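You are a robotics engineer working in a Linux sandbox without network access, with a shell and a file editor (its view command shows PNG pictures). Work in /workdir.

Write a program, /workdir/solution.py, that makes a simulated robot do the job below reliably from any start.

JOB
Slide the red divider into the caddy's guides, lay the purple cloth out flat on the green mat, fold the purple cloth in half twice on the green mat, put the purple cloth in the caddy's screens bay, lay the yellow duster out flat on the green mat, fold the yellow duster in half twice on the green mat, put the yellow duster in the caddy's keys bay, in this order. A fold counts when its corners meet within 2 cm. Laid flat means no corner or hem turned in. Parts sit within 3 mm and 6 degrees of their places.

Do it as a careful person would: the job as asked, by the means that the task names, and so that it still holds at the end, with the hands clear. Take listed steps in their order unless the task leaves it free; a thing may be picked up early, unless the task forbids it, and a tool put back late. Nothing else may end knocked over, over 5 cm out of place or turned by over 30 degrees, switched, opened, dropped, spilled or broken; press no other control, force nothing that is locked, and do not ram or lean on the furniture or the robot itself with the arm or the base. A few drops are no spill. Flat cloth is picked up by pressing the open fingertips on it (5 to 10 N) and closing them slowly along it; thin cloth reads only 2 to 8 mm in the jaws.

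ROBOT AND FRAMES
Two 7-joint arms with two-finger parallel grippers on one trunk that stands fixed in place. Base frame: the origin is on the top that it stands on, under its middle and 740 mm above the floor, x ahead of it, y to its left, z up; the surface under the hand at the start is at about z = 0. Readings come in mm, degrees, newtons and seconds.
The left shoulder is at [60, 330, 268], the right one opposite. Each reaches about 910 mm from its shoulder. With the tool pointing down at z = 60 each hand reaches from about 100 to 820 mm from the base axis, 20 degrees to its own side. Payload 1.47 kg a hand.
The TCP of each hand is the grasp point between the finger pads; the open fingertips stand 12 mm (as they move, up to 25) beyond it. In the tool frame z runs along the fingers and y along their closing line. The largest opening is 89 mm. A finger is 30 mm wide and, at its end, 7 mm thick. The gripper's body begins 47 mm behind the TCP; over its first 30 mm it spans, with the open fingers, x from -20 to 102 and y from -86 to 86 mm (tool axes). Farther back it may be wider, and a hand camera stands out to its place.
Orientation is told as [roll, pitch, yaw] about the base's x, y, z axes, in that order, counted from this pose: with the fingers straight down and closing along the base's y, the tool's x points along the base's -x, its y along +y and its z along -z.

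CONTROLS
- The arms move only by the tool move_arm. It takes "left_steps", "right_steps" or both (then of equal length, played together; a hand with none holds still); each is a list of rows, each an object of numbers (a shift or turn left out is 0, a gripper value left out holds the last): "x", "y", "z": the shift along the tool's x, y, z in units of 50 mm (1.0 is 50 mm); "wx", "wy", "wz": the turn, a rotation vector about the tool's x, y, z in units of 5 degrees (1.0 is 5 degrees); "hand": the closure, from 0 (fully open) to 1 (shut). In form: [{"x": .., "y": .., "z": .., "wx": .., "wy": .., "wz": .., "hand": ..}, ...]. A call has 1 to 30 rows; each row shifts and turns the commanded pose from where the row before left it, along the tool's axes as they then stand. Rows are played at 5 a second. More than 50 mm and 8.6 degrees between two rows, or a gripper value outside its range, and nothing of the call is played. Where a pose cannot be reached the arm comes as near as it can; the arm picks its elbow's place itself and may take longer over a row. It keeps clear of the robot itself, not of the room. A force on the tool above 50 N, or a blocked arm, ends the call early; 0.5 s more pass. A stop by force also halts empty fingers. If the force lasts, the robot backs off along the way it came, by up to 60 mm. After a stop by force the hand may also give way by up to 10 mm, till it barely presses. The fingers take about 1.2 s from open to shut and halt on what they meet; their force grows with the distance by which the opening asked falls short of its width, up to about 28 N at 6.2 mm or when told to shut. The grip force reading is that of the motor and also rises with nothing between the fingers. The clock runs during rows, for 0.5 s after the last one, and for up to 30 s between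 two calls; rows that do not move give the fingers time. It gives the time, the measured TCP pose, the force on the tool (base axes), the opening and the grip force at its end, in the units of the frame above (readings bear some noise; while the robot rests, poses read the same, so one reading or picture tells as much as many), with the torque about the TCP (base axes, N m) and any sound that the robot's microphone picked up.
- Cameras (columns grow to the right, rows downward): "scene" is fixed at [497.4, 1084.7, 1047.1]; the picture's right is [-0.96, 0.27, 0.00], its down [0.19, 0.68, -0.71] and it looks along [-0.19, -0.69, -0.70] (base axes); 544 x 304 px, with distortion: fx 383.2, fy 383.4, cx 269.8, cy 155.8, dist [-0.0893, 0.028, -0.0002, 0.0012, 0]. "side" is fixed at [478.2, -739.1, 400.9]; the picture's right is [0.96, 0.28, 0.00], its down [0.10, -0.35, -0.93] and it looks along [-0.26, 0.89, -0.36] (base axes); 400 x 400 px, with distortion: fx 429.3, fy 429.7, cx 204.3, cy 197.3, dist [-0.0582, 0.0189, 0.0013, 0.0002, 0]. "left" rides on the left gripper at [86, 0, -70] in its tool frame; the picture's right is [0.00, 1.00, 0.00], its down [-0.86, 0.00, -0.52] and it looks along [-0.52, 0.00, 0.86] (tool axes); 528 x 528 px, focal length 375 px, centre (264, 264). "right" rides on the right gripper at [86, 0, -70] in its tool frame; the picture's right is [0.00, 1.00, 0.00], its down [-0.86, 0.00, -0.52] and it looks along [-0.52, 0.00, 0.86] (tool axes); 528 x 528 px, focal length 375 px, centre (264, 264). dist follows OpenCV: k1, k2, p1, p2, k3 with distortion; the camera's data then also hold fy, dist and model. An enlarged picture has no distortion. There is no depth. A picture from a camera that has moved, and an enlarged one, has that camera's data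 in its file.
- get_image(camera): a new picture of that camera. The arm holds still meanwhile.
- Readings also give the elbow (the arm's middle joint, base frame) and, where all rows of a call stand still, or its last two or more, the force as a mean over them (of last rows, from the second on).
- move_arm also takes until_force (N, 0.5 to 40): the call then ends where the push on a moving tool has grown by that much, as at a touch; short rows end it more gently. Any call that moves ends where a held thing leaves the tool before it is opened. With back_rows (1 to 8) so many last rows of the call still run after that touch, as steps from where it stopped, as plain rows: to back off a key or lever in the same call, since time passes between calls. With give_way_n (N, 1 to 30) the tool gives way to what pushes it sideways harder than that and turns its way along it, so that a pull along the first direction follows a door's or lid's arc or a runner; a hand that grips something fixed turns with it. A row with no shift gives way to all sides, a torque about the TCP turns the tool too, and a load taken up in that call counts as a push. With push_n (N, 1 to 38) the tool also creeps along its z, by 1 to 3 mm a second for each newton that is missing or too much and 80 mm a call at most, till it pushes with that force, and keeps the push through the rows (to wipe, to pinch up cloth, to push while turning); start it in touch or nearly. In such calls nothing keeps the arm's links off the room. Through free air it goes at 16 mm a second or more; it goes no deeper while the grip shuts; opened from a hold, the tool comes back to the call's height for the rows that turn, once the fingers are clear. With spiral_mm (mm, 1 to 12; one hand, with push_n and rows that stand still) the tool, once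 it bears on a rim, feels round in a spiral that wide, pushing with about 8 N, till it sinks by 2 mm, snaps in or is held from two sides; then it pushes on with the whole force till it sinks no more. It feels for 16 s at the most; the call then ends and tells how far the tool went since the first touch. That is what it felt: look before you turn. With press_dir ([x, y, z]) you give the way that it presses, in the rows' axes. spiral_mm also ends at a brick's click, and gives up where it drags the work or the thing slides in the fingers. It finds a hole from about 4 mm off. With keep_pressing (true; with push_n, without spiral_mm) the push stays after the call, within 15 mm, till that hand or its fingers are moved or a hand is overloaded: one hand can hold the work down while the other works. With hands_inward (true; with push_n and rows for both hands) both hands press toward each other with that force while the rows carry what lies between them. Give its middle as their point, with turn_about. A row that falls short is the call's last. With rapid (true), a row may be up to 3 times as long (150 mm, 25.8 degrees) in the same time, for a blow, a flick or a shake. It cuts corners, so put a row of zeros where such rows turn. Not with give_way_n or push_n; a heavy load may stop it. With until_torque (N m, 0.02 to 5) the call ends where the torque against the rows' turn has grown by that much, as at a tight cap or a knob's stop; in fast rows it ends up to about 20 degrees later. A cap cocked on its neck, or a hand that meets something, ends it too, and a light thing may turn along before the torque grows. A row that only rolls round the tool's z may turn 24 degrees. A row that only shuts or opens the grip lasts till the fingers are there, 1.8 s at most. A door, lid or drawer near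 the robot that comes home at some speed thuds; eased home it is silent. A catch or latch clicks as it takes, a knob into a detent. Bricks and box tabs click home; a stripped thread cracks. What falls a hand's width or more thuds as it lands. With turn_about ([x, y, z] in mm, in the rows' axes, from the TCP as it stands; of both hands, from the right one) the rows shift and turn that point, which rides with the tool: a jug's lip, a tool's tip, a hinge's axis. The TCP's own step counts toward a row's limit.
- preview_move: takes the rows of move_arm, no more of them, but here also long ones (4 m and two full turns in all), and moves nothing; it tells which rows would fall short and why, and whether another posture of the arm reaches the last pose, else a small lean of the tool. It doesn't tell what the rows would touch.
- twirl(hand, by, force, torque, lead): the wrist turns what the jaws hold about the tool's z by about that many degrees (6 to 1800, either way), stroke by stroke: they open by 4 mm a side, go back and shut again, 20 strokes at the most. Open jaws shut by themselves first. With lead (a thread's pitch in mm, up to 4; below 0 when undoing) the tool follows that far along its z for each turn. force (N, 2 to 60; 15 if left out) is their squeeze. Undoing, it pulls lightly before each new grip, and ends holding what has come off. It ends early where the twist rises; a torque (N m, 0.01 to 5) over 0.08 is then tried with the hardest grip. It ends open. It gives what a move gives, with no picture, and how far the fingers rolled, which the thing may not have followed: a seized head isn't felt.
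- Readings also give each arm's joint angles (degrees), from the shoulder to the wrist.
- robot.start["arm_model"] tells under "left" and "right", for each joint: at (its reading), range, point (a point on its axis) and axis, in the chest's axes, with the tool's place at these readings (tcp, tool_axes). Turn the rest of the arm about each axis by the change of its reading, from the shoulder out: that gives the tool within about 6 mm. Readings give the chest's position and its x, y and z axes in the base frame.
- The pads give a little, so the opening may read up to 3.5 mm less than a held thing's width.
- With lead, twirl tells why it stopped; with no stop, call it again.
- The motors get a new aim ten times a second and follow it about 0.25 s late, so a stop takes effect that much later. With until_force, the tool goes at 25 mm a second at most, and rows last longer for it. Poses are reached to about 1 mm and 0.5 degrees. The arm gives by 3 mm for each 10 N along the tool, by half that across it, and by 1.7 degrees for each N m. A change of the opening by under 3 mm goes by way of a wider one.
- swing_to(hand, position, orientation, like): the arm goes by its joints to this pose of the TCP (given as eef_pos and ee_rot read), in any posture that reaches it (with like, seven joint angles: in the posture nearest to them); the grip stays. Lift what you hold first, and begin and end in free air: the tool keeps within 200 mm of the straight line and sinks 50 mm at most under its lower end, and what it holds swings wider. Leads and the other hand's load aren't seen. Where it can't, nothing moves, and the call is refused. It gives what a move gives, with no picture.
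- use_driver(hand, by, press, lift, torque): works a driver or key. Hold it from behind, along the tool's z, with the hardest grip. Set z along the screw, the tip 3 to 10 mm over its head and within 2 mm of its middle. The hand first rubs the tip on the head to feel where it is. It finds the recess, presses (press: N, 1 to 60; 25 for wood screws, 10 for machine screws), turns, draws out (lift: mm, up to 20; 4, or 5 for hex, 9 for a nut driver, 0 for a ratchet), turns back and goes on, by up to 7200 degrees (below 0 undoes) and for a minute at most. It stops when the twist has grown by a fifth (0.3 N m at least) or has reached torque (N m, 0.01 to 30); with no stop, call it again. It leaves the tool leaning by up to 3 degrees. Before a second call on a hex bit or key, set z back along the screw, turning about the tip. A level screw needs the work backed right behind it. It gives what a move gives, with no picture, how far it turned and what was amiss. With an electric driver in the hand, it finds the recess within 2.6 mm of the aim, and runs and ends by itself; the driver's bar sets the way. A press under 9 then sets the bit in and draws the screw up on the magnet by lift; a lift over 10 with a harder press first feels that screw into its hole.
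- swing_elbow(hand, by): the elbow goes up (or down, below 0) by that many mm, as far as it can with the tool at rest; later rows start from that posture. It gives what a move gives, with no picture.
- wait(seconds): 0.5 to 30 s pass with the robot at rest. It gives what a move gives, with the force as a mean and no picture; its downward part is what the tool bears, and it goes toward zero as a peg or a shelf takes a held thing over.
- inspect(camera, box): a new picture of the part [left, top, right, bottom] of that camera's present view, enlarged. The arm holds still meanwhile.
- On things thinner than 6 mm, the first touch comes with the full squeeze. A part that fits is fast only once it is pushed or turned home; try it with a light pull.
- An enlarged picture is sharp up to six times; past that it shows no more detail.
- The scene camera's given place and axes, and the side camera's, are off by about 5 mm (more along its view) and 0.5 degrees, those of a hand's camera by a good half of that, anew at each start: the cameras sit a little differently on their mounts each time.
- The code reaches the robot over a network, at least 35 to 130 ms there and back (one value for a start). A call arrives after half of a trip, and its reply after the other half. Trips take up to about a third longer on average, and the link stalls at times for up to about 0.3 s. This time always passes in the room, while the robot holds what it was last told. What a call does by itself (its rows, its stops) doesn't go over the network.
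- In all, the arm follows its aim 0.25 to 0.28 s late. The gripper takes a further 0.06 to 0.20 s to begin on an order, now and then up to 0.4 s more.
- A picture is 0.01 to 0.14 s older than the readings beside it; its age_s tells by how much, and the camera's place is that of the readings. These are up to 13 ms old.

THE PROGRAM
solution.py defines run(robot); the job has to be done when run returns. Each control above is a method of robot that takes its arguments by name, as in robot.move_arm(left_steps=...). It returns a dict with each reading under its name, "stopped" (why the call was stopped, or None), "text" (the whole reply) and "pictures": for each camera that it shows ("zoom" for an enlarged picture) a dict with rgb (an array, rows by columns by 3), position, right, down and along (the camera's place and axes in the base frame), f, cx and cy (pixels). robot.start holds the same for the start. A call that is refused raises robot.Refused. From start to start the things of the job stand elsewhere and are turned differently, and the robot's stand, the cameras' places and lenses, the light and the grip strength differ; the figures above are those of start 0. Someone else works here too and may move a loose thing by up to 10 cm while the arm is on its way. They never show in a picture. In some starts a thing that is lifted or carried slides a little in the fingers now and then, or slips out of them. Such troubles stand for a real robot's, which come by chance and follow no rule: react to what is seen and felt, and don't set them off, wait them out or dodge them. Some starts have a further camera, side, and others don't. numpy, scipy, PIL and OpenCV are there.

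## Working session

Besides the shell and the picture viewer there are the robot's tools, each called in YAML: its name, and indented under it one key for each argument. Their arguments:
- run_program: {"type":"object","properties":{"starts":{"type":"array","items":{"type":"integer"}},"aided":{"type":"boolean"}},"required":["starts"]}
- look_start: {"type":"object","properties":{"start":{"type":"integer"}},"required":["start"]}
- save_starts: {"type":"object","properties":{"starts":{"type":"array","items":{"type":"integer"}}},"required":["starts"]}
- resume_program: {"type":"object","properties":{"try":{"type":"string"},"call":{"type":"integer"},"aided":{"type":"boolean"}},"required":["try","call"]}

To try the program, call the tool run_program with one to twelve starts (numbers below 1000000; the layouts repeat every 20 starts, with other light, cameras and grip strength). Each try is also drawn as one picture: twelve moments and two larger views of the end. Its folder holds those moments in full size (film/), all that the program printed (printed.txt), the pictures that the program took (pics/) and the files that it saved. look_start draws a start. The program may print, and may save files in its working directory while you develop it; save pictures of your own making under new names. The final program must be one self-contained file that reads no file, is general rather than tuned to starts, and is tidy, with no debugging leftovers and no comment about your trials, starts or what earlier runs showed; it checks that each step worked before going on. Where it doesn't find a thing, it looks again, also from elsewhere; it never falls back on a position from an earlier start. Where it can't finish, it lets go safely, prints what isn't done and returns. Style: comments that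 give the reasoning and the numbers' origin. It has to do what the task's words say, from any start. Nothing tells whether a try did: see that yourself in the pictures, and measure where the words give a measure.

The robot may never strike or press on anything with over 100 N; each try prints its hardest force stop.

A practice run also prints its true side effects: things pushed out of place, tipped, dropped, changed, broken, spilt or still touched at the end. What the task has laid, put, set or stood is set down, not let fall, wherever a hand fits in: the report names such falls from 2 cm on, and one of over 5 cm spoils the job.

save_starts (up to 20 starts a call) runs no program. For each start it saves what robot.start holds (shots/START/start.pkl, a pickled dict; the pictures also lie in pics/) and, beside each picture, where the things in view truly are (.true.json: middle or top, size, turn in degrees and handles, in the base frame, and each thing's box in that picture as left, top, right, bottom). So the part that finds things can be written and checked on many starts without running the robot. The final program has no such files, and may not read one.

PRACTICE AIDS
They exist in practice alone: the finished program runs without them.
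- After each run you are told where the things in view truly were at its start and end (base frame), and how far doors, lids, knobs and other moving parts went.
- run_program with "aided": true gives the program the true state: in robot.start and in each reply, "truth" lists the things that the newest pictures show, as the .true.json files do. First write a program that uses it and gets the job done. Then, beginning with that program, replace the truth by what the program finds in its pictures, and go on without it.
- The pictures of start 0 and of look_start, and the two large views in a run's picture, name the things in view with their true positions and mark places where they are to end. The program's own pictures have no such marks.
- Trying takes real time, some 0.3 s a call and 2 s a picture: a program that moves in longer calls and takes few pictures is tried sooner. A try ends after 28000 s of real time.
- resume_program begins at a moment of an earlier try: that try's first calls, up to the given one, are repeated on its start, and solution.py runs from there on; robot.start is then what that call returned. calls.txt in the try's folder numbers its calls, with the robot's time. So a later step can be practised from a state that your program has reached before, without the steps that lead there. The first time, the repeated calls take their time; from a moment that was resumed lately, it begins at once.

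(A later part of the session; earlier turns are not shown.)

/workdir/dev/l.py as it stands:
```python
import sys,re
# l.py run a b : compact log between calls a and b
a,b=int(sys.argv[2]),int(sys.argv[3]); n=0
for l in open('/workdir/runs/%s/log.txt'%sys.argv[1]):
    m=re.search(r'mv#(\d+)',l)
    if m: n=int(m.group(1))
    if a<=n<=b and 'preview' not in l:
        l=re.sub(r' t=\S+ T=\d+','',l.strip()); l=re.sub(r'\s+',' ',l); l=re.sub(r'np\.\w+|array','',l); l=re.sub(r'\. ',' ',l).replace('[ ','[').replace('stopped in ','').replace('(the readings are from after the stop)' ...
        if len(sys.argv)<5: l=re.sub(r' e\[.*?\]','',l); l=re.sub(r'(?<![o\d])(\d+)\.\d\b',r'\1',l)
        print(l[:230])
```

View /workdir/tmp/m.png

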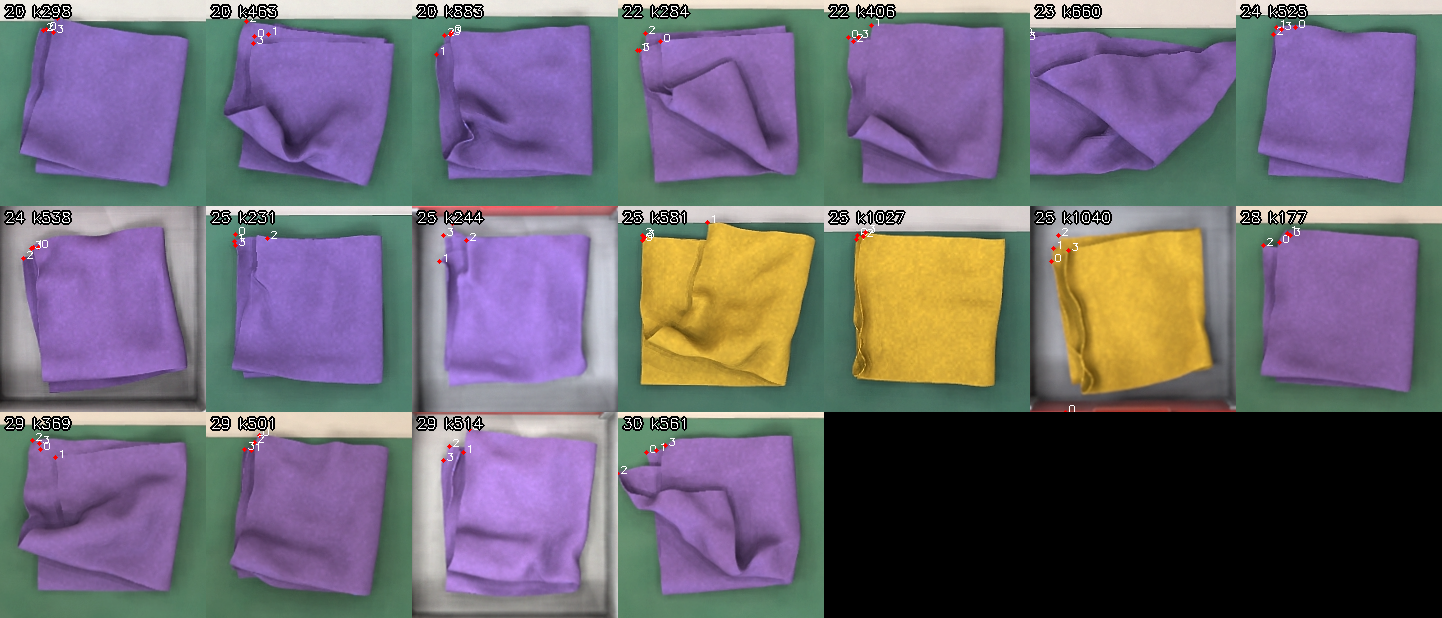

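```bash
cd /workdir && for s in 20 21 22 23 24 25 26 27 28 29 30 31; do echo $s $(grep -m1 CADDY runs/028_start$s/log.txt | sed -E 's/.*array\(\[(.*)\]\), angle=(.{5}).*/\1 \2/') $(grep -m1 -B5 SIGHT runs/028_start$s/log.txt | grep -v "labels\|mv#" | tr -s ' ' | tr '\n' ' ') $(grep -c PROBE runs/028_start$s/log.txt); done; n=$(grep -m1 -A1 SIGHT runs/028_start30/log.txt | grep -o "mv#[0-9]*" | cut -c4-); python3 dev/l.py 028_start30 $((n-7)) $((n+17)) x | grep -v labels | cut -c1-120
```

```text
20 329.5, -164. -0.15 TRUTH k058 [315.0, -163.0, 95.0] 89.0 0 guide 0.75 [329.2 -82.9] SIGHT [ 329.4 -168.4] [-0.1 88.8] 19
21 330.6, -164.7 -0.05 TRUTH k044 [318.0, -162.0, 96.0] 90.0 0 guide 0.74 [330.8 -82.8] SIGHT [ 330. -167.6] [ 0.9 88.1] 2
22 330.4, -164.9 0.087 TRUTH k038 [315.0, -166.0, 93.0] 90.0 1 guide 0.80 [329.8 -83.3] SIGHT [ 329.9 -163. ] [-0.2 83. ] 1
23 330.1, -163.9 0.043 TRUTH k044 [317.0, -166.0, 99.0] 90.0 0 guide 0.80 [330.7 -82.2] SIGHT [ 329.7 -164.9] [ 1. 86.] 6
24 330.8, -164.9 0.087 TRUTH k038 [317.0, -166.0, 94.0] 90.0 0 guide 0.79 [330.3 -83.1] SIGHT [ 329.8 -164.8] [ 0.5 85. ] 1
25 329.7, -165.6 0.115 TRUTH k044 [317.0, -166.0, 95.0] 90.0 0 guide 0.80 [329.4 -84.1] SIGHT [ 329.9 -166.3] [-0.5 85.5] 1
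26 329.4, -164.5 0.202 TRUTH k038 [317.0, -164.0, 95.0] 90.0 0 guide 0.78 [329.7 -82.7] SIGHT [ 329.8 -166.4] [-0.1 87. ] 1
27 329.7, -163. 0.015 TRUTH k038 [317.0, -163.0, 95.0] 90.0 0 guide 0.80 [329.1 -81.8] SIGHT [ 329.7 -165.4] [-0.6 86.8] 1
28 330.8, -164.2 -0.15 TRUTH k045 [318.0, -165.0, 93.0] 90.0 0 guide 0.77 [330.6 -82.5] SIGHT [ 329.8 -166.4] [ 0.8 87.1] 2
29 330. , -163.8 -0.07 TRUTH k038 [317.0, -163.0, 93.0] 90.0 1 guide 0.78 [329.3 -82. ] SIGHT [ 329.9 -166.2] [-0.6 87.5] 18
30 331.1, -164.4 0.043 TRUTH k038 [319.0, -166.0, 95.0] 90.0 0 guide 0.78 [330.7 -82. ] SIGHT [ 329.8 -165.3] [ 0.9 86.5] 42
31 330.7, -163.6 0.059 TRUTH k038 [318.0, -164.0, 95.0] 90.0 1 guide 0.78 [330. -82.2] SIGHT [ 329.9 -163.6] [ 0. 84.6] 1
mv#34 7 r [286.8 -28.7 57.7 -185.5 0.1 0.1] e[0.3 -0.3 -0.5] F[0.4 0.5 0.6] o39.8 {'until_force': 6}
mv#35 2 r [286.7 -28.7 57.7 -185.5 0.1 0.1] e[0.2 -0.3 -0.5] F[-0.1 -0 -0.3] o11.7
mv#36 7 r [287.3 -29.1 117.4 -185.5 0.1 0.1] e[0.8 -0.7 -1.6] F[0.6 -0.4 -1.2] o11.7
mv#37 14 r [319.1 -164.7 119 -89.7 -0 -0 ] e[1 -0.3 0 ] F[0.2 -0.3 -0.1] o11.7
TRUTH k038 [319.0, -166.0, 95.0] 90.0 0
guide 0.78 [330.7 -82 ]
SIGHT [329.8 -165.3] [0.9 86.5]
mv#40 3 r [330.4 -165.9 118.1 -90.2 -0 -0 ] e[0.6 -0.6 -0.9] F[0.6 -0.7 -0.2] o11.7
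mv#41 2 r [329.2 -166 117.9 -90.2 -0 -0 ] e[-0.6 -0.7 -0.2] F[-0.2 -0.5 -0.5] o11.7
mv#42 2 r [330.1 -164.3 118.8 -89.7 -0 -0 ] e[0.3 1 0.9] F[-0.2 0.7 0 ] o11.7
mv#43 2 r [329.4 -165.6 118.7 -89.7 -0 -0 ] e[-0.4 -0.3 -0.1] F[-0.3 -0.4 0.7] o11.7
mv#44 2 r [329.4 -165.6 118.5 -90.2 -0 -0 ] e[-0.4 -0.3 -0.2] F[0.1 0.3 -0.3] o11.7
mv#45 17 r [329.3 -164.9 97.7 -90.2 -0 -0 ] e[-0.5 0.4 46.7] F[0.3 -0.3 -0.2] o11.7 {'until_force': 3} STOP row 7 (right
PROBE 0.00 0.00 45.7
mv#46 1 r [330 -163.9 103.2 -90.2 -0 -0 ] e[0.7 1 0.5] F[0.5 0.3 -0.3] o11.7
mv#47 2 r [330.1 -165.7 102.5 -90.2 -0 -0 ] e[0.3 -0.4 -0.7] F[-0.5 0 -0.4] o11.7
mv#48 2 r [330.1 -165.7 102.4 -89.7 -0 -0 ] e[0.3 -0.4 -0.1] F[0.3 -0.2 -1.3] o11.7
mv#49 2 r [329.4 -165.1 102.4 -89.7 -0 -0 ] e[-0.4 0.2 0 ] F[0.6 -0.3 -0.8] o11.7
mv#50 2 r [330.1 -165.5 103.1 -90.2 -0 -0 ] e[0.3 -0.2 0.7] F[0 -0.8 -0.7] o11.7
mv#51 2 r [329.5 -165.1 103 -90.2 -0 -0 ] e[-0.3 0.2 -0.1] F[-0.3 0.7 0 ] o11.7
mv#52 14 r [329.2 -165.7 97 -90.2 -0 -0 ] e[-0.6 -0.4 46 ] F[0.9 -0.8 -0.4] o11.7 {'until_force': 3} STOP row 3 (right h
PROBE 0.00 0.00 45.0
mv#53 1 r [329.4 -165.1 101.9 -90.2 -0 -0 ] e[0.2 0.6 -0.1] F[0.6 0 0.3] o11.7
mv#54 2 r [330.8 -165.6 101.5 -89.3 -0 -0 ] e[0.3 -0.3 -0.4] F[0.6 0 -0.1] o11.7
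mv#55 2 r [330 -165.4 101.9 -89.2 -0 -0 ] e[-0.5 -0.1 0.4] F[-0.1 -0.1 -0.3] o11.7
mv#56 2 r [330.1 -165.5 101.5 -89.8 -0 -0 ] e[-0.4 -0.2 -0.4] F[-0.1 -0.4 0.6] o11.7
mv#57 2 r [330.5 -164.5 101.3 -89.3 -0 -0 ] e[-0 0.8 -0.2] F[-0.6 0 -0.4] o11.7
```

```bash
cd /workdir && ls && wc -l src/*.py && cat src/p0*.py src/p1*.py
```

```text
dev
old
pics
runs
shots
solution.py
src
start0
tmp
  107 src/p0.py
  126 src/p1.py
  149 src/p2.py
   84 src/p3.py
   86 src/p4.py
  259 src/p5.py
  443 src/p6.py
   17 src/p7.py
 1271 total
"""Fit the divider into the caddy, then spread, fold and stow both cloths.

Everything is found with the two hand cameras, which are first calibrated on
the edges of the mat.  Each step is checked by touch or by sight and is done
again if it has not worked.  Lengths are in mm, angles in degrees, forces in N.
"""
import itertools
from collections import namedtuple

import cv2
import numpy as np
from scipy.ndimage import gaussian_filter1d, maximum_filter1d
from scipy.optimize import least_squares
from scipy.spatial import cKDTree
from scipy.spatial.transform import Rotation

# The robot, from its description.
HANDS = ("left", "right")
OTHER = {"left": "right", "right": "left"}
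SIDE = {"left": 1.0, "right": -1.0}
SHOULDER = {hand: np.array([60.0, 330.0 * SIDE[hand]]) for hand in HANDS}
TOOL_DOWN = np.diag([-1.0, 1.0, -1.0])
CAMERA_IN_TOOL = np.array([86.0, 0.0, -70.0])
WIDE_OPEN = 89.0
FINGERTIP = 25.0  # beyond the TCP, with the fingers less than half open
NEAREST_REACH = 178.0  # nearer to the shoulder, an upright hand's wrist meets the arm

# The things of the job, measured in hand camera pictures.
MAT_TOP = 2.0
CADDY_SIZE = np.array([360.0, 180.0])
CADDY_FLOOR, CADDY_RIM, GUIDE_TOP = 4.0, 45.0, 43.0
GUIDE_SPAN = 164.5  # between the middles of the two pairs of ribs
# The divider as two boxes (middle, size) about the middle of its lower edge.
DIVIDER_PLATE = np.array([[0, 0, 20.0], [171.0, 3.5, 40.0]])
DIVIDER_TAB = np.array([[0, 0, 49.0], [59.0, 11.5, 16.0]])
STAND_SIZE = np.array([120.0, 44.0])
CLOTH_SIDE = 252.0
CLOTH_LAYER = 1.5


class Unfinished(Exception):
    """A step cannot be completed; the message says why."""


# ------------------------------------------------------------------ geometry

def length(v):
    return float(np.linalg.norm(v))


def unit(v):
    return np.asarray(v, float) / (length(v) + 1e-12)


def heading(v):
    return float(np.degrees(np.arctan2(v[1], v[0])))


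def toward(angle):
    return np.array([np.cos(np.radians(angle)), np.sin(np.radians(angle))])


def perp(v):
    return np.array([-v[1], v[0]])


def at(xy, z):
    return np.array([xy[0], xy[1], z], float)


def nearest(angle, to, period=360.0):
    """The equivalent of an angle that lies nearest to another one."""
    return to + (angle - to + period / 2) % period - period / 2


def turned(vector):
    """The matrix of a rotation vector."""
    return Rotation.from_rotvec(vector, degrees=True).as_matrix()


def area(outline):
    return cv2.contourArea(outline.astype(np.float32))


class Rect(namedtuple("Rect", "middle angle size")):
    """A rectangle on the table; size[0] runs along angle."""

    @classmethod
    def around(cls, points):
        middle, size, angle = cv2.minAreaRect(np.asarray(points, np.float32))
        if size[0] < size[1]:
            size, angle = size[::-1], angle + 90
        return cls(np.array(middle), angle, np.array(size))

    @property
    def axes(self):
        return np.array([toward(self.angle), toward(self.angle + 90)])

    @property
    def corners(self):
        return self.middle + np.array([[1, 1], [-1, 1], [-1, -1], [1, -1]]) * self.size / 2 @ self.axes

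    def outside(self, points):
        """How far points lie outside the rectangle (negative: inside)."""
        return (np.abs((points - self.middle) @ self.axes.T) - self.size / 2).max(-1)


# ---------------------------------------------------------------------- arms

# A waypoint of one hand; what is left out stays as it was.  lean is the way
# (x, y) that the wrist stands off the TCP, with the angle as its length.
Way = namedtuple("Way", "place yaw lean gap z rows", defaults=(None,) * 5 + (1,))
UPRIGHT = (0.0, 0.0)


def tool_axes(yaw, lean):
    return turned([-lean[1], lean[0], 0]) @ turned([0, 0, yaw]) @ TOOL_DOWN


def yaw_and_lean(axes):
    up = -axes[:, 2]
    lean = unit(up[:2]) * np.degrees(np.arccos(np.clip(up[2], -1, 1)))
    return heading(-(turned([lean[1], -lean[0], 0]) @ axes)[:, 0]), lean


def easy_yaw(hand, place):
    """The yaw at which the wrist is in the middle of its 350 degrees of travel."""
    return heading(np.asarray(place)[:2] - SHOULDER[hand]) - 180


class Arms:
    """Moves the hands through waypoints given in the base frame."""

    def __init__(self, robot):
        self.robot = robot
        self.reply = robot.start
        self.aim = {hand: self.measured(hand) for hand in HANDS}

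    def frame(self, hand):
        """The measured place and axes of the tool."""
        turn = Rotation.from_euler("xyz", self.reply[hand + "_ee_rot"], degrees=True)
        return np.array(self.reply[hand + "_eef_pos"], float), turn.as_matrix() @ TOOL_DOWN

    def measured(self, hand):
        place, axes = self.frame(hand)
        yaw, lean = yaw_and_lean(axes)
        return np.array([*place, nearest(yaw, easy_yaw(hand, place)), *lean])

    def place(self, hand):
        return self.aim[hand][:3].copy()

    def yaw(self, hand):
        return self.aim[hand][3]

    def gap(self, hand):
        return self.reply[hand + "_opening"]

    def force(self, hand):
        return np.array(self.reply[hand + "_contact_force"])

    def rows(self, paths, step, turn):
        """Cut the hands' paths into rows of at most that step and turn."""
        paths = {hand: [path] if isinstance(path, Way) else path for hand, path in paths.items()}
        now = {hand: self.aim[hand].copy() for hand in paths}
        rows = {hand: [] for hand in paths}
        for ways in itertools.zip_longest(*paths.values(), fillvalue=Way()):
            goals, count = [], 1
            for hand, way in zip(paths, ways):
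                goal = now[hand].copy()
                for first, value in ((0, way.place), (2, way.z), (3, way.yaw), (4, way.lean)):
                    if value is not None:
                        goal[first:first + np.size(value)] = value
                change = goal - now[hand]
                count = int(np.ceil(max(count, way.rows, length(change[:3]) / step, length(change[3:]) / turn)))
                goals.append(goal)
            for hand, way, goal in zip(paths, ways, goals):
                poses = np.linspace(now[hand], goal, count + 1)
                for a, b in zip(poses, poses[1:]):
                    axes = tool_axes(a[3], a[4:])
                    shift = axes.T @ (b - a)[:3]
                    spin = Rotation.from_matrix(axes.T @ tool_axes(b[3], b[4:])).as_rotvec(degrees=True)
                    row = dict(zip(("x", "y", "z", "wx", "wy", "wz"), map(float, [*shift / 50, *spin / 5])))
                    if way.gap is not None:
                        row["hand"] = float(np.clip(1 - way.gap / WIDE_OPEN, 0, 1))
                    rows[hand].append(row)
                now[hand] = goal
        return rows, now

    def can(self, paths):
        """Whether the arms reach all these waypoints."""
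        rows, _ = self.rows(paths, 400, 60)
        try:
            reply = self.robot.preview_move(**{hand + "_steps": r[:30] for hand, r in rows.items()})
        except self.robot.Refused:
            return False
        if "fall short" in reply["text"]: log("   preview", len(next(iter(rows.values()))), reply["text"][:250].replace("\n", " | "))  # DEV
        return "fall short" not in reply["text"]

    def go(self, paths, step=45.0, turn=8.0, rest=0, **options):
        """Follow the paths, then stand for rest rows.  False if they were cut short."""
        rows, goals = self.rows(paths, step, turn)
        rows = {hand: r + [{"x": 0.0}] * rest for hand, r in rows.items()}
        for first in range(0, max(map(len, rows.values())), 30):
            steps = {hand + "_steps": r[first:first + 30] for hand, r in rows.items()}
            self.reply = self.robot.move_arm(**steps, **options)
            log_move(self, steps, goals, options)  # DEV
            if self.reply["stopped"]:
                break
        arrived = not self.reply["stopped"]
        for hand, goal in goals.items():
            # Rows go on from the last aim, unless the arm did not get there.
            seen = self.measured(hand)
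            if "push_n" in options:
                goal[2] = seen[2]
            lack = length(seen[:3] - goal[:3]) - 0.3 * length(self.force(hand))  # it gives 3 mm for 10 N
            if self.reply["stopped"] or lack > 8:
                goal, arrived = seen, False
            elif rest and lack > 1.5:
                goal[:3] = seen[:3]
            self.aim[hand] = goal
        return arrived

    def settle(self, hand, spot, yaw):
        """Stand a hand upright over a spot more exactly than one move does (1 mm, 0.5
        degrees), by adding to its aim what it is seen to lack."""
        for _ in range(5):
            seen = self.measured(hand)
            if length(seen[:2] - spot) < 0.35 and length(seen[3:] - (yaw, 0, 0)) < 0.25:
                return
            self.aim[hand] = seen
            self.go({hand: Way(spot, yaw, UPRIGHT)}, step=10, rest=1)
```

```bash
cd /workdir && cat src/p2*.py src/p4*.py
```

```text
# ------------------------------------------------------------------- cameras

# Each colour as a score that is positive on it, from r = (R - G) / sum and
# b = (B - G) / sum with the table balanced to grey.  The limits lie half way
# between the table (0, 0) or the mat (-0.15, -0.05) and purple (0.06, 0.19),
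# yellow (0.08, -0.24) or red (0.33, 0); second terms shut out wood and blue.
COLOURS = {
    "green": lambda r, b: np.minimum(-r - 0.07, 0.04 - b),
    "purple": lambda r, b: np.minimum(b + 0.3 * r - 0.08, r + 0.09),
    "yellow": lambda r, b: np.minimum(-b - 0.14, -b - 1.7 * r),
    "red": lambda r, b: r - 0.12 - np.abs(b),
}


class Picture:
    """A picture with its camera; mount corrects the camera's place and axes."""

    def __init__(self, raw, mount=np.zeros(6), white=None):
        self.raw = raw
        rgb = cv2.GaussianBlur(raw["rgb"].astype(np.float32), (0, 0), 0.7)
        if white is None:
            pale = (rgb.min(2) > 0.7 * rgb.max(2)) & (rgb.min(2) > 60)
            white = np.median(rgb[pale], 0) if pale.any() else np.ones(3)
        self.white = white
        self.rgb = (rgb * white.mean() / white).astype(np.float32)
        self.centre = np.array([raw["cx"], raw["cy"]])
        self.remount(mount)

    def remount(self, mount):
        axes = np.array([self.raw[name] for name in ("right", "down", "along")]).T
        self.place = self.raw["position"] + axes @ mount[:3]
        self.axes = axes @ turned(mount[3:])

    def pixels(self, points):
        local = (points - self.place) @ self.axes
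        return self.centre + self.raw["f"] * local[..., :2] / np.maximum(local[..., 2:], 1)

    def rays(self, pixels):
        return (pixels - self.centre) / self.raw["f"] @ self.axes.T[:2] + self.axes[:, 2]

    def on_level(self, pixels, z):
        rays = self.rays(pixels)
        return self.place[:2] + rays[..., :2] * (z - self.place[2]) / np.minimum(rays[..., 2:], -1e-3)

    def margin(self, pixels):
        """How many pixels from the picture's border."""
        return np.minimum(pixels, self.rgb.shape[1::-1] - pixels).min(-1)

    def plan(self, rect, z, scale):
        """A level rectangle's brightness, with scale pixels a mm, and each pixel's place."""
        u, v = ((np.arange(n) - (n - 1) / 2) / scale for n in np.round(rect.size * scale).astype(int))
        places = rect.middle + np.dstack(np.meshgrid(u, v)) @ rect.axes
        pixels = self.pixels(np.dstack([places, np.full(places.shape[:2], z)])) - 0.5
        return cv2.remap(self.rgb.mean(2), pixels.astype(np.float32), None, cv2.INTER_LINEAR), places

    def score(self, colour):
        red, green, blue = cv2.split(self.rgb)
        total = red + green + blue + 20  # 20 keeps the grain of dark parts colourless
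        return COLOURS[colour]((red - green) / total, (blue - green) / total)

    def blobs(self, colour, z, least):
        """Outlines, in fractions of pixels, of the patches of over least mm2, largest first."""
        score = self.score(colour)
        slope = np.dstack(np.gradient(score)[::-1])
        mask = cv2.morphologyEx((score > 0).astype(np.uint8), cv2.MORPH_CLOSE, np.ones((3, 3)))
        found = []
        for contour in cv2.findContours(mask, cv2.RETR_EXTERNAL, cv2.CHAIN_APPROX_NONE)[0]:
            u, v = contour[:, 0].T
            to_edge = -slope[v, u] * (score[v, u] / ((slope[v, u] ** 2).sum(1) + 1e-9))[:, None]
            pixels = contour[:, 0] + 0.5 + np.clip(to_edge, -1, 1)
            places = self.on_level(pixels, z)
            in_reach = min(length(places.mean(0) - s) for s in SHOULDER.values()) < 680
            if in_reach and area(places) > least:
                found.append(pixels)
        return sorted(found, key=area, reverse=True)


class Eyes:
    """The two hand cameras."""

    def __init__(self, robot, arms):
        self.robot, self.arms = robot, arms
        self.mount = {hand: np.zeros(6) for hand in HANDS}
        self.white = dict.fromkeys(HANDS)

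    def snap(self, hand, point=None, width=None):
        """A picture from where the hand is, enlarged to that width round a point if one is given."""
        if point is None:
            raw = self.robot.get_image(camera=hand)["pictures"][hand]
        else:
            whole = self.robot.start["pictures"][hand]
            whole = FIRST_PICS[hand]  # DEV
            size = len(whole["rgb"])
            place, axes = self.arms.frame(hand)
            x, y, z = (point - place) @ axes - CAMERA_IN_TOOL
            scale = whole["f"] / (0.86 * z - 0.52 * x)  # 0.86, 0.52: the camera's tilt on the hand
            half = np.clip(scale * width / 2, size / 12, size / 2)
            middle = np.clip(size / 2 + scale * np.array([y, -0.86 * x - 0.52 * z]), half, size - half)
            box = [int(v) for v in (*middle - half, *middle + half)]
            raw = self.robot.inspect(camera=hand, box=box)["pictures"]["zoom"]
        keep(hand, raw, self)  # DEV
        return Picture(raw, self.mount[hand], self.white[hand])

    def go_to(self, hand, camera, yaw=None, pitch=19.0, gap=WIDE_OPEN):
        """Put the camera at a place.  At a pitch of 19 degrees the part of the
        picture that the fingers leave free is centred straight below it."""
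        yaw = easy_yaw(hand, camera) if yaw is None else nearest(yaw, easy_yaw(hand, camera))
        lean = toward(yaw) * pitch
        self.arms.go({hand: Way(camera - tool_axes(yaw, lean) @ CAMERA_IN_TOOL, yaw, lean, gap)}, rest=2)

    def look(self, hand, *view, **options):
        self.go_to(hand, *view, **options)
        return self.snap(hand)

    def calibrate(self, hand, spot):
        """Find the camera's true mount, as that for which the mat's edges seen from
        four sides fall on one rectangle.  Returns the rectangle."""
        turns = np.array([120, 40, -40, -120])
        if self.arms.yaw(hand) < easy_yaw(hand, spot):
            turns = -turns
        pictures = [self.look(hand, at(spot, height), easy_yaw(hand, spot) + turn, pitch)
                    for turn, pitch, height in zip(turns, (14, 34, 30, 12), (370, 290, 400, 330))]
        self.white[hand] = np.median([p.white / p.white.mean() for p in pictures], 0)
        pictures = [p for p in pictures if p.blobs("green", MAT_TOP, 30000)]
        if len(pictures) < 3:
            return None
        edges = [p.blobs("green", MAT_TOP, 30000)[0] for p in pictures]
        edges = [e[p.margin(e) > 4][::3] for p, e in zip(pictures, edges)]

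        def places(mount):
            for picture in pictures:
                picture.remount(mount)
            return np.vstack([p.on_level(e, MAT_TOP) for p, e in zip(pictures, edges)])

        def misfit(x, used):
            # The mount is known to within about 3 mm and 0.3 degrees.
            expected = x[:6] / [3, 3, 3, 0.3, 0.3, 0.3]
            return np.r_[Rect(x[6:8], x[8], x[9:]).outside(places(x[:6])[used]), expected]

        mat = Rect.around(places(np.zeros(6)))
        x = np.r_[np.zeros(6), mat.middle, mat.angle, mat.size]
        for limit in (12, 4, 1.5):  # sheds the edges of whatever hides a part of the mat
            used = np.abs(misfit(x, slice(None))[:-6]) < limit
            x = least_squares(misfit, x, args=(used,)).x
        self.mount[hand] = x[:6]
        log("CALIB", hand, np.round(x, 2).tolist(), used.mean(), misfit(x, used).std())  # DEV
        return Rect(x[6:8], x[8], x[9:]) if used.mean() > 0.5 else None


# ------------------------------------------------------------ seeing a cloth

# A place on a cloth's outline, the way into the cloth, and how much the outline turns there.
Tip = namedtuple("Tip", "place inward turn", defaults=(90.0,))


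class Shape:
    """A cloth as seen from above."""

    def __init__(self, picture, pixels, z):
        self.picture, self.z = picture, z
        self.whole = picture.margin(pixels).min() > 2
        points = picture.on_level(pixels, z)
        if cv2.contourArea(points.astype(np.float32), True) < 0:
            points = points[::-1]
        points = gaussian_filter1d(points, 1.0, axis=0, mode="wrap")
        points = np.vstack([points, points[:1]])
        way = np.r_[0, np.cumsum(np.linalg.norm(np.diff(points, axis=0), axis=1))]
        # Anticlockwise, a point for each mm.
        self.outline = np.stack([np.interp(np.arange(way[-1]), way, c) for c in points.T], 1)
        self.middle = self.outline.mean(0)
        self.cover = area(self.outline) / CLOTH_SIDE ** 2
        self.corners = self.fit_corners()

    def fit_corners(self):
        """Where the lines through the middle parts of the four sides meet, anticlockwise."""
        corners = Rect.around(self.outline).corners
        for _ in range(2):
            normals, offsets = [], []
            for a, b in zip(corners, np.roll(corners, -1, 0)):
                along, depth = ((self.outline - a) @ v / length(b - a) ** 2 for v in (b - a, perp(b - a)))
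                side = self.outline[(np.abs(along - 0.5) < 0.36) & (depth < 0.2)]
                if len(side) < 20:
                    return corners
                line = cv2.fitLine(side.astype(np.float32), cv2.DIST_L1, 0, 0.01, 0.01)[:, 0]
                normals.append(perp(line[:2]))
                offsets.append(normals[-1] @ line[2:])
            if max(abs(normals[i - 1] @ normals[i]) for i in range(4)) > 0.4:
                return corners
            corners = np.array([np.linalg.solve([normals[i - 1], normals[i]], [offsets[i - 1], offsets[i]])
                                for i in range(4)], float)
        return corners

    def sides(self):
        """The lengths of the sides; side i runs from corner i to the next."""
        return np.linalg.norm(np.roll(self.corners, -1, 0) - self.corners, axis=1)

    def missing(self):
        """How far the cloth stays short of each corner."""
        return cKDTree(self.outline).query(self.corners)[0]

    def crooked(self):
        """How far each hem strays from its line."""
        lines = np.linspace(self.corners, np.roll(self.corners, -1, 0), 41)[5:-5]
        return cKDTree(self.outline).query(lines)[0].max(0)

    def corner_tip(self, i):
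        """The cloth's outermost point toward corner i."""
        corner = self.corners[i % 4]
        inward = unit(unit(self.corners[(i + 1) % 4] - corner) + unit(self.corners[(i - 1) % 4] - corner))
        offsets = self.outline - corner
        return Tip(corner + inward * (offsets @ inward + 0.3 * np.abs(offsets @ perp(inward))).min(), inward)

    def side_tip(self, i, share=0.5):
        """The point at that share of side i."""
        a, b = self.corners[i % 4], self.corners[(i + 1) % 4]
        return Tip(a + (b - a) * share, unit(perp(b - a)), 0.0)

    def side_toward(self, direction):
        return int(np.argmax((self.corners + np.roll(self.corners, -1, 0)) @ direction))

    def tips(self):
        """The points at which the outline turns by over 35 degrees."""
        points = self.outline

        def turn(reach):
            a, b = points - np.roll(points, reach, 0), np.roll(points, -reach, 0) - points
            return np.degrees(np.arctan2(a[:, 0] * b[:, 1] - a[:, 1] * b[:, 0], (a * b).sum(1)))

        turns = (turn(8) + turn(20)) / 2
        peaks = np.flatnonzero((turns == maximum_filter1d(turns, 31, mode="wrap")) & (turns > 35))
        before, after = np.roll(points, 30, 0), np.roll(points, -30, 0)
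        return [Tip(points[i], unit(perp(unit(points[i] - before[i]) + unit(after[i] - points[i]))), turns[i])
                for i in peaks]
```

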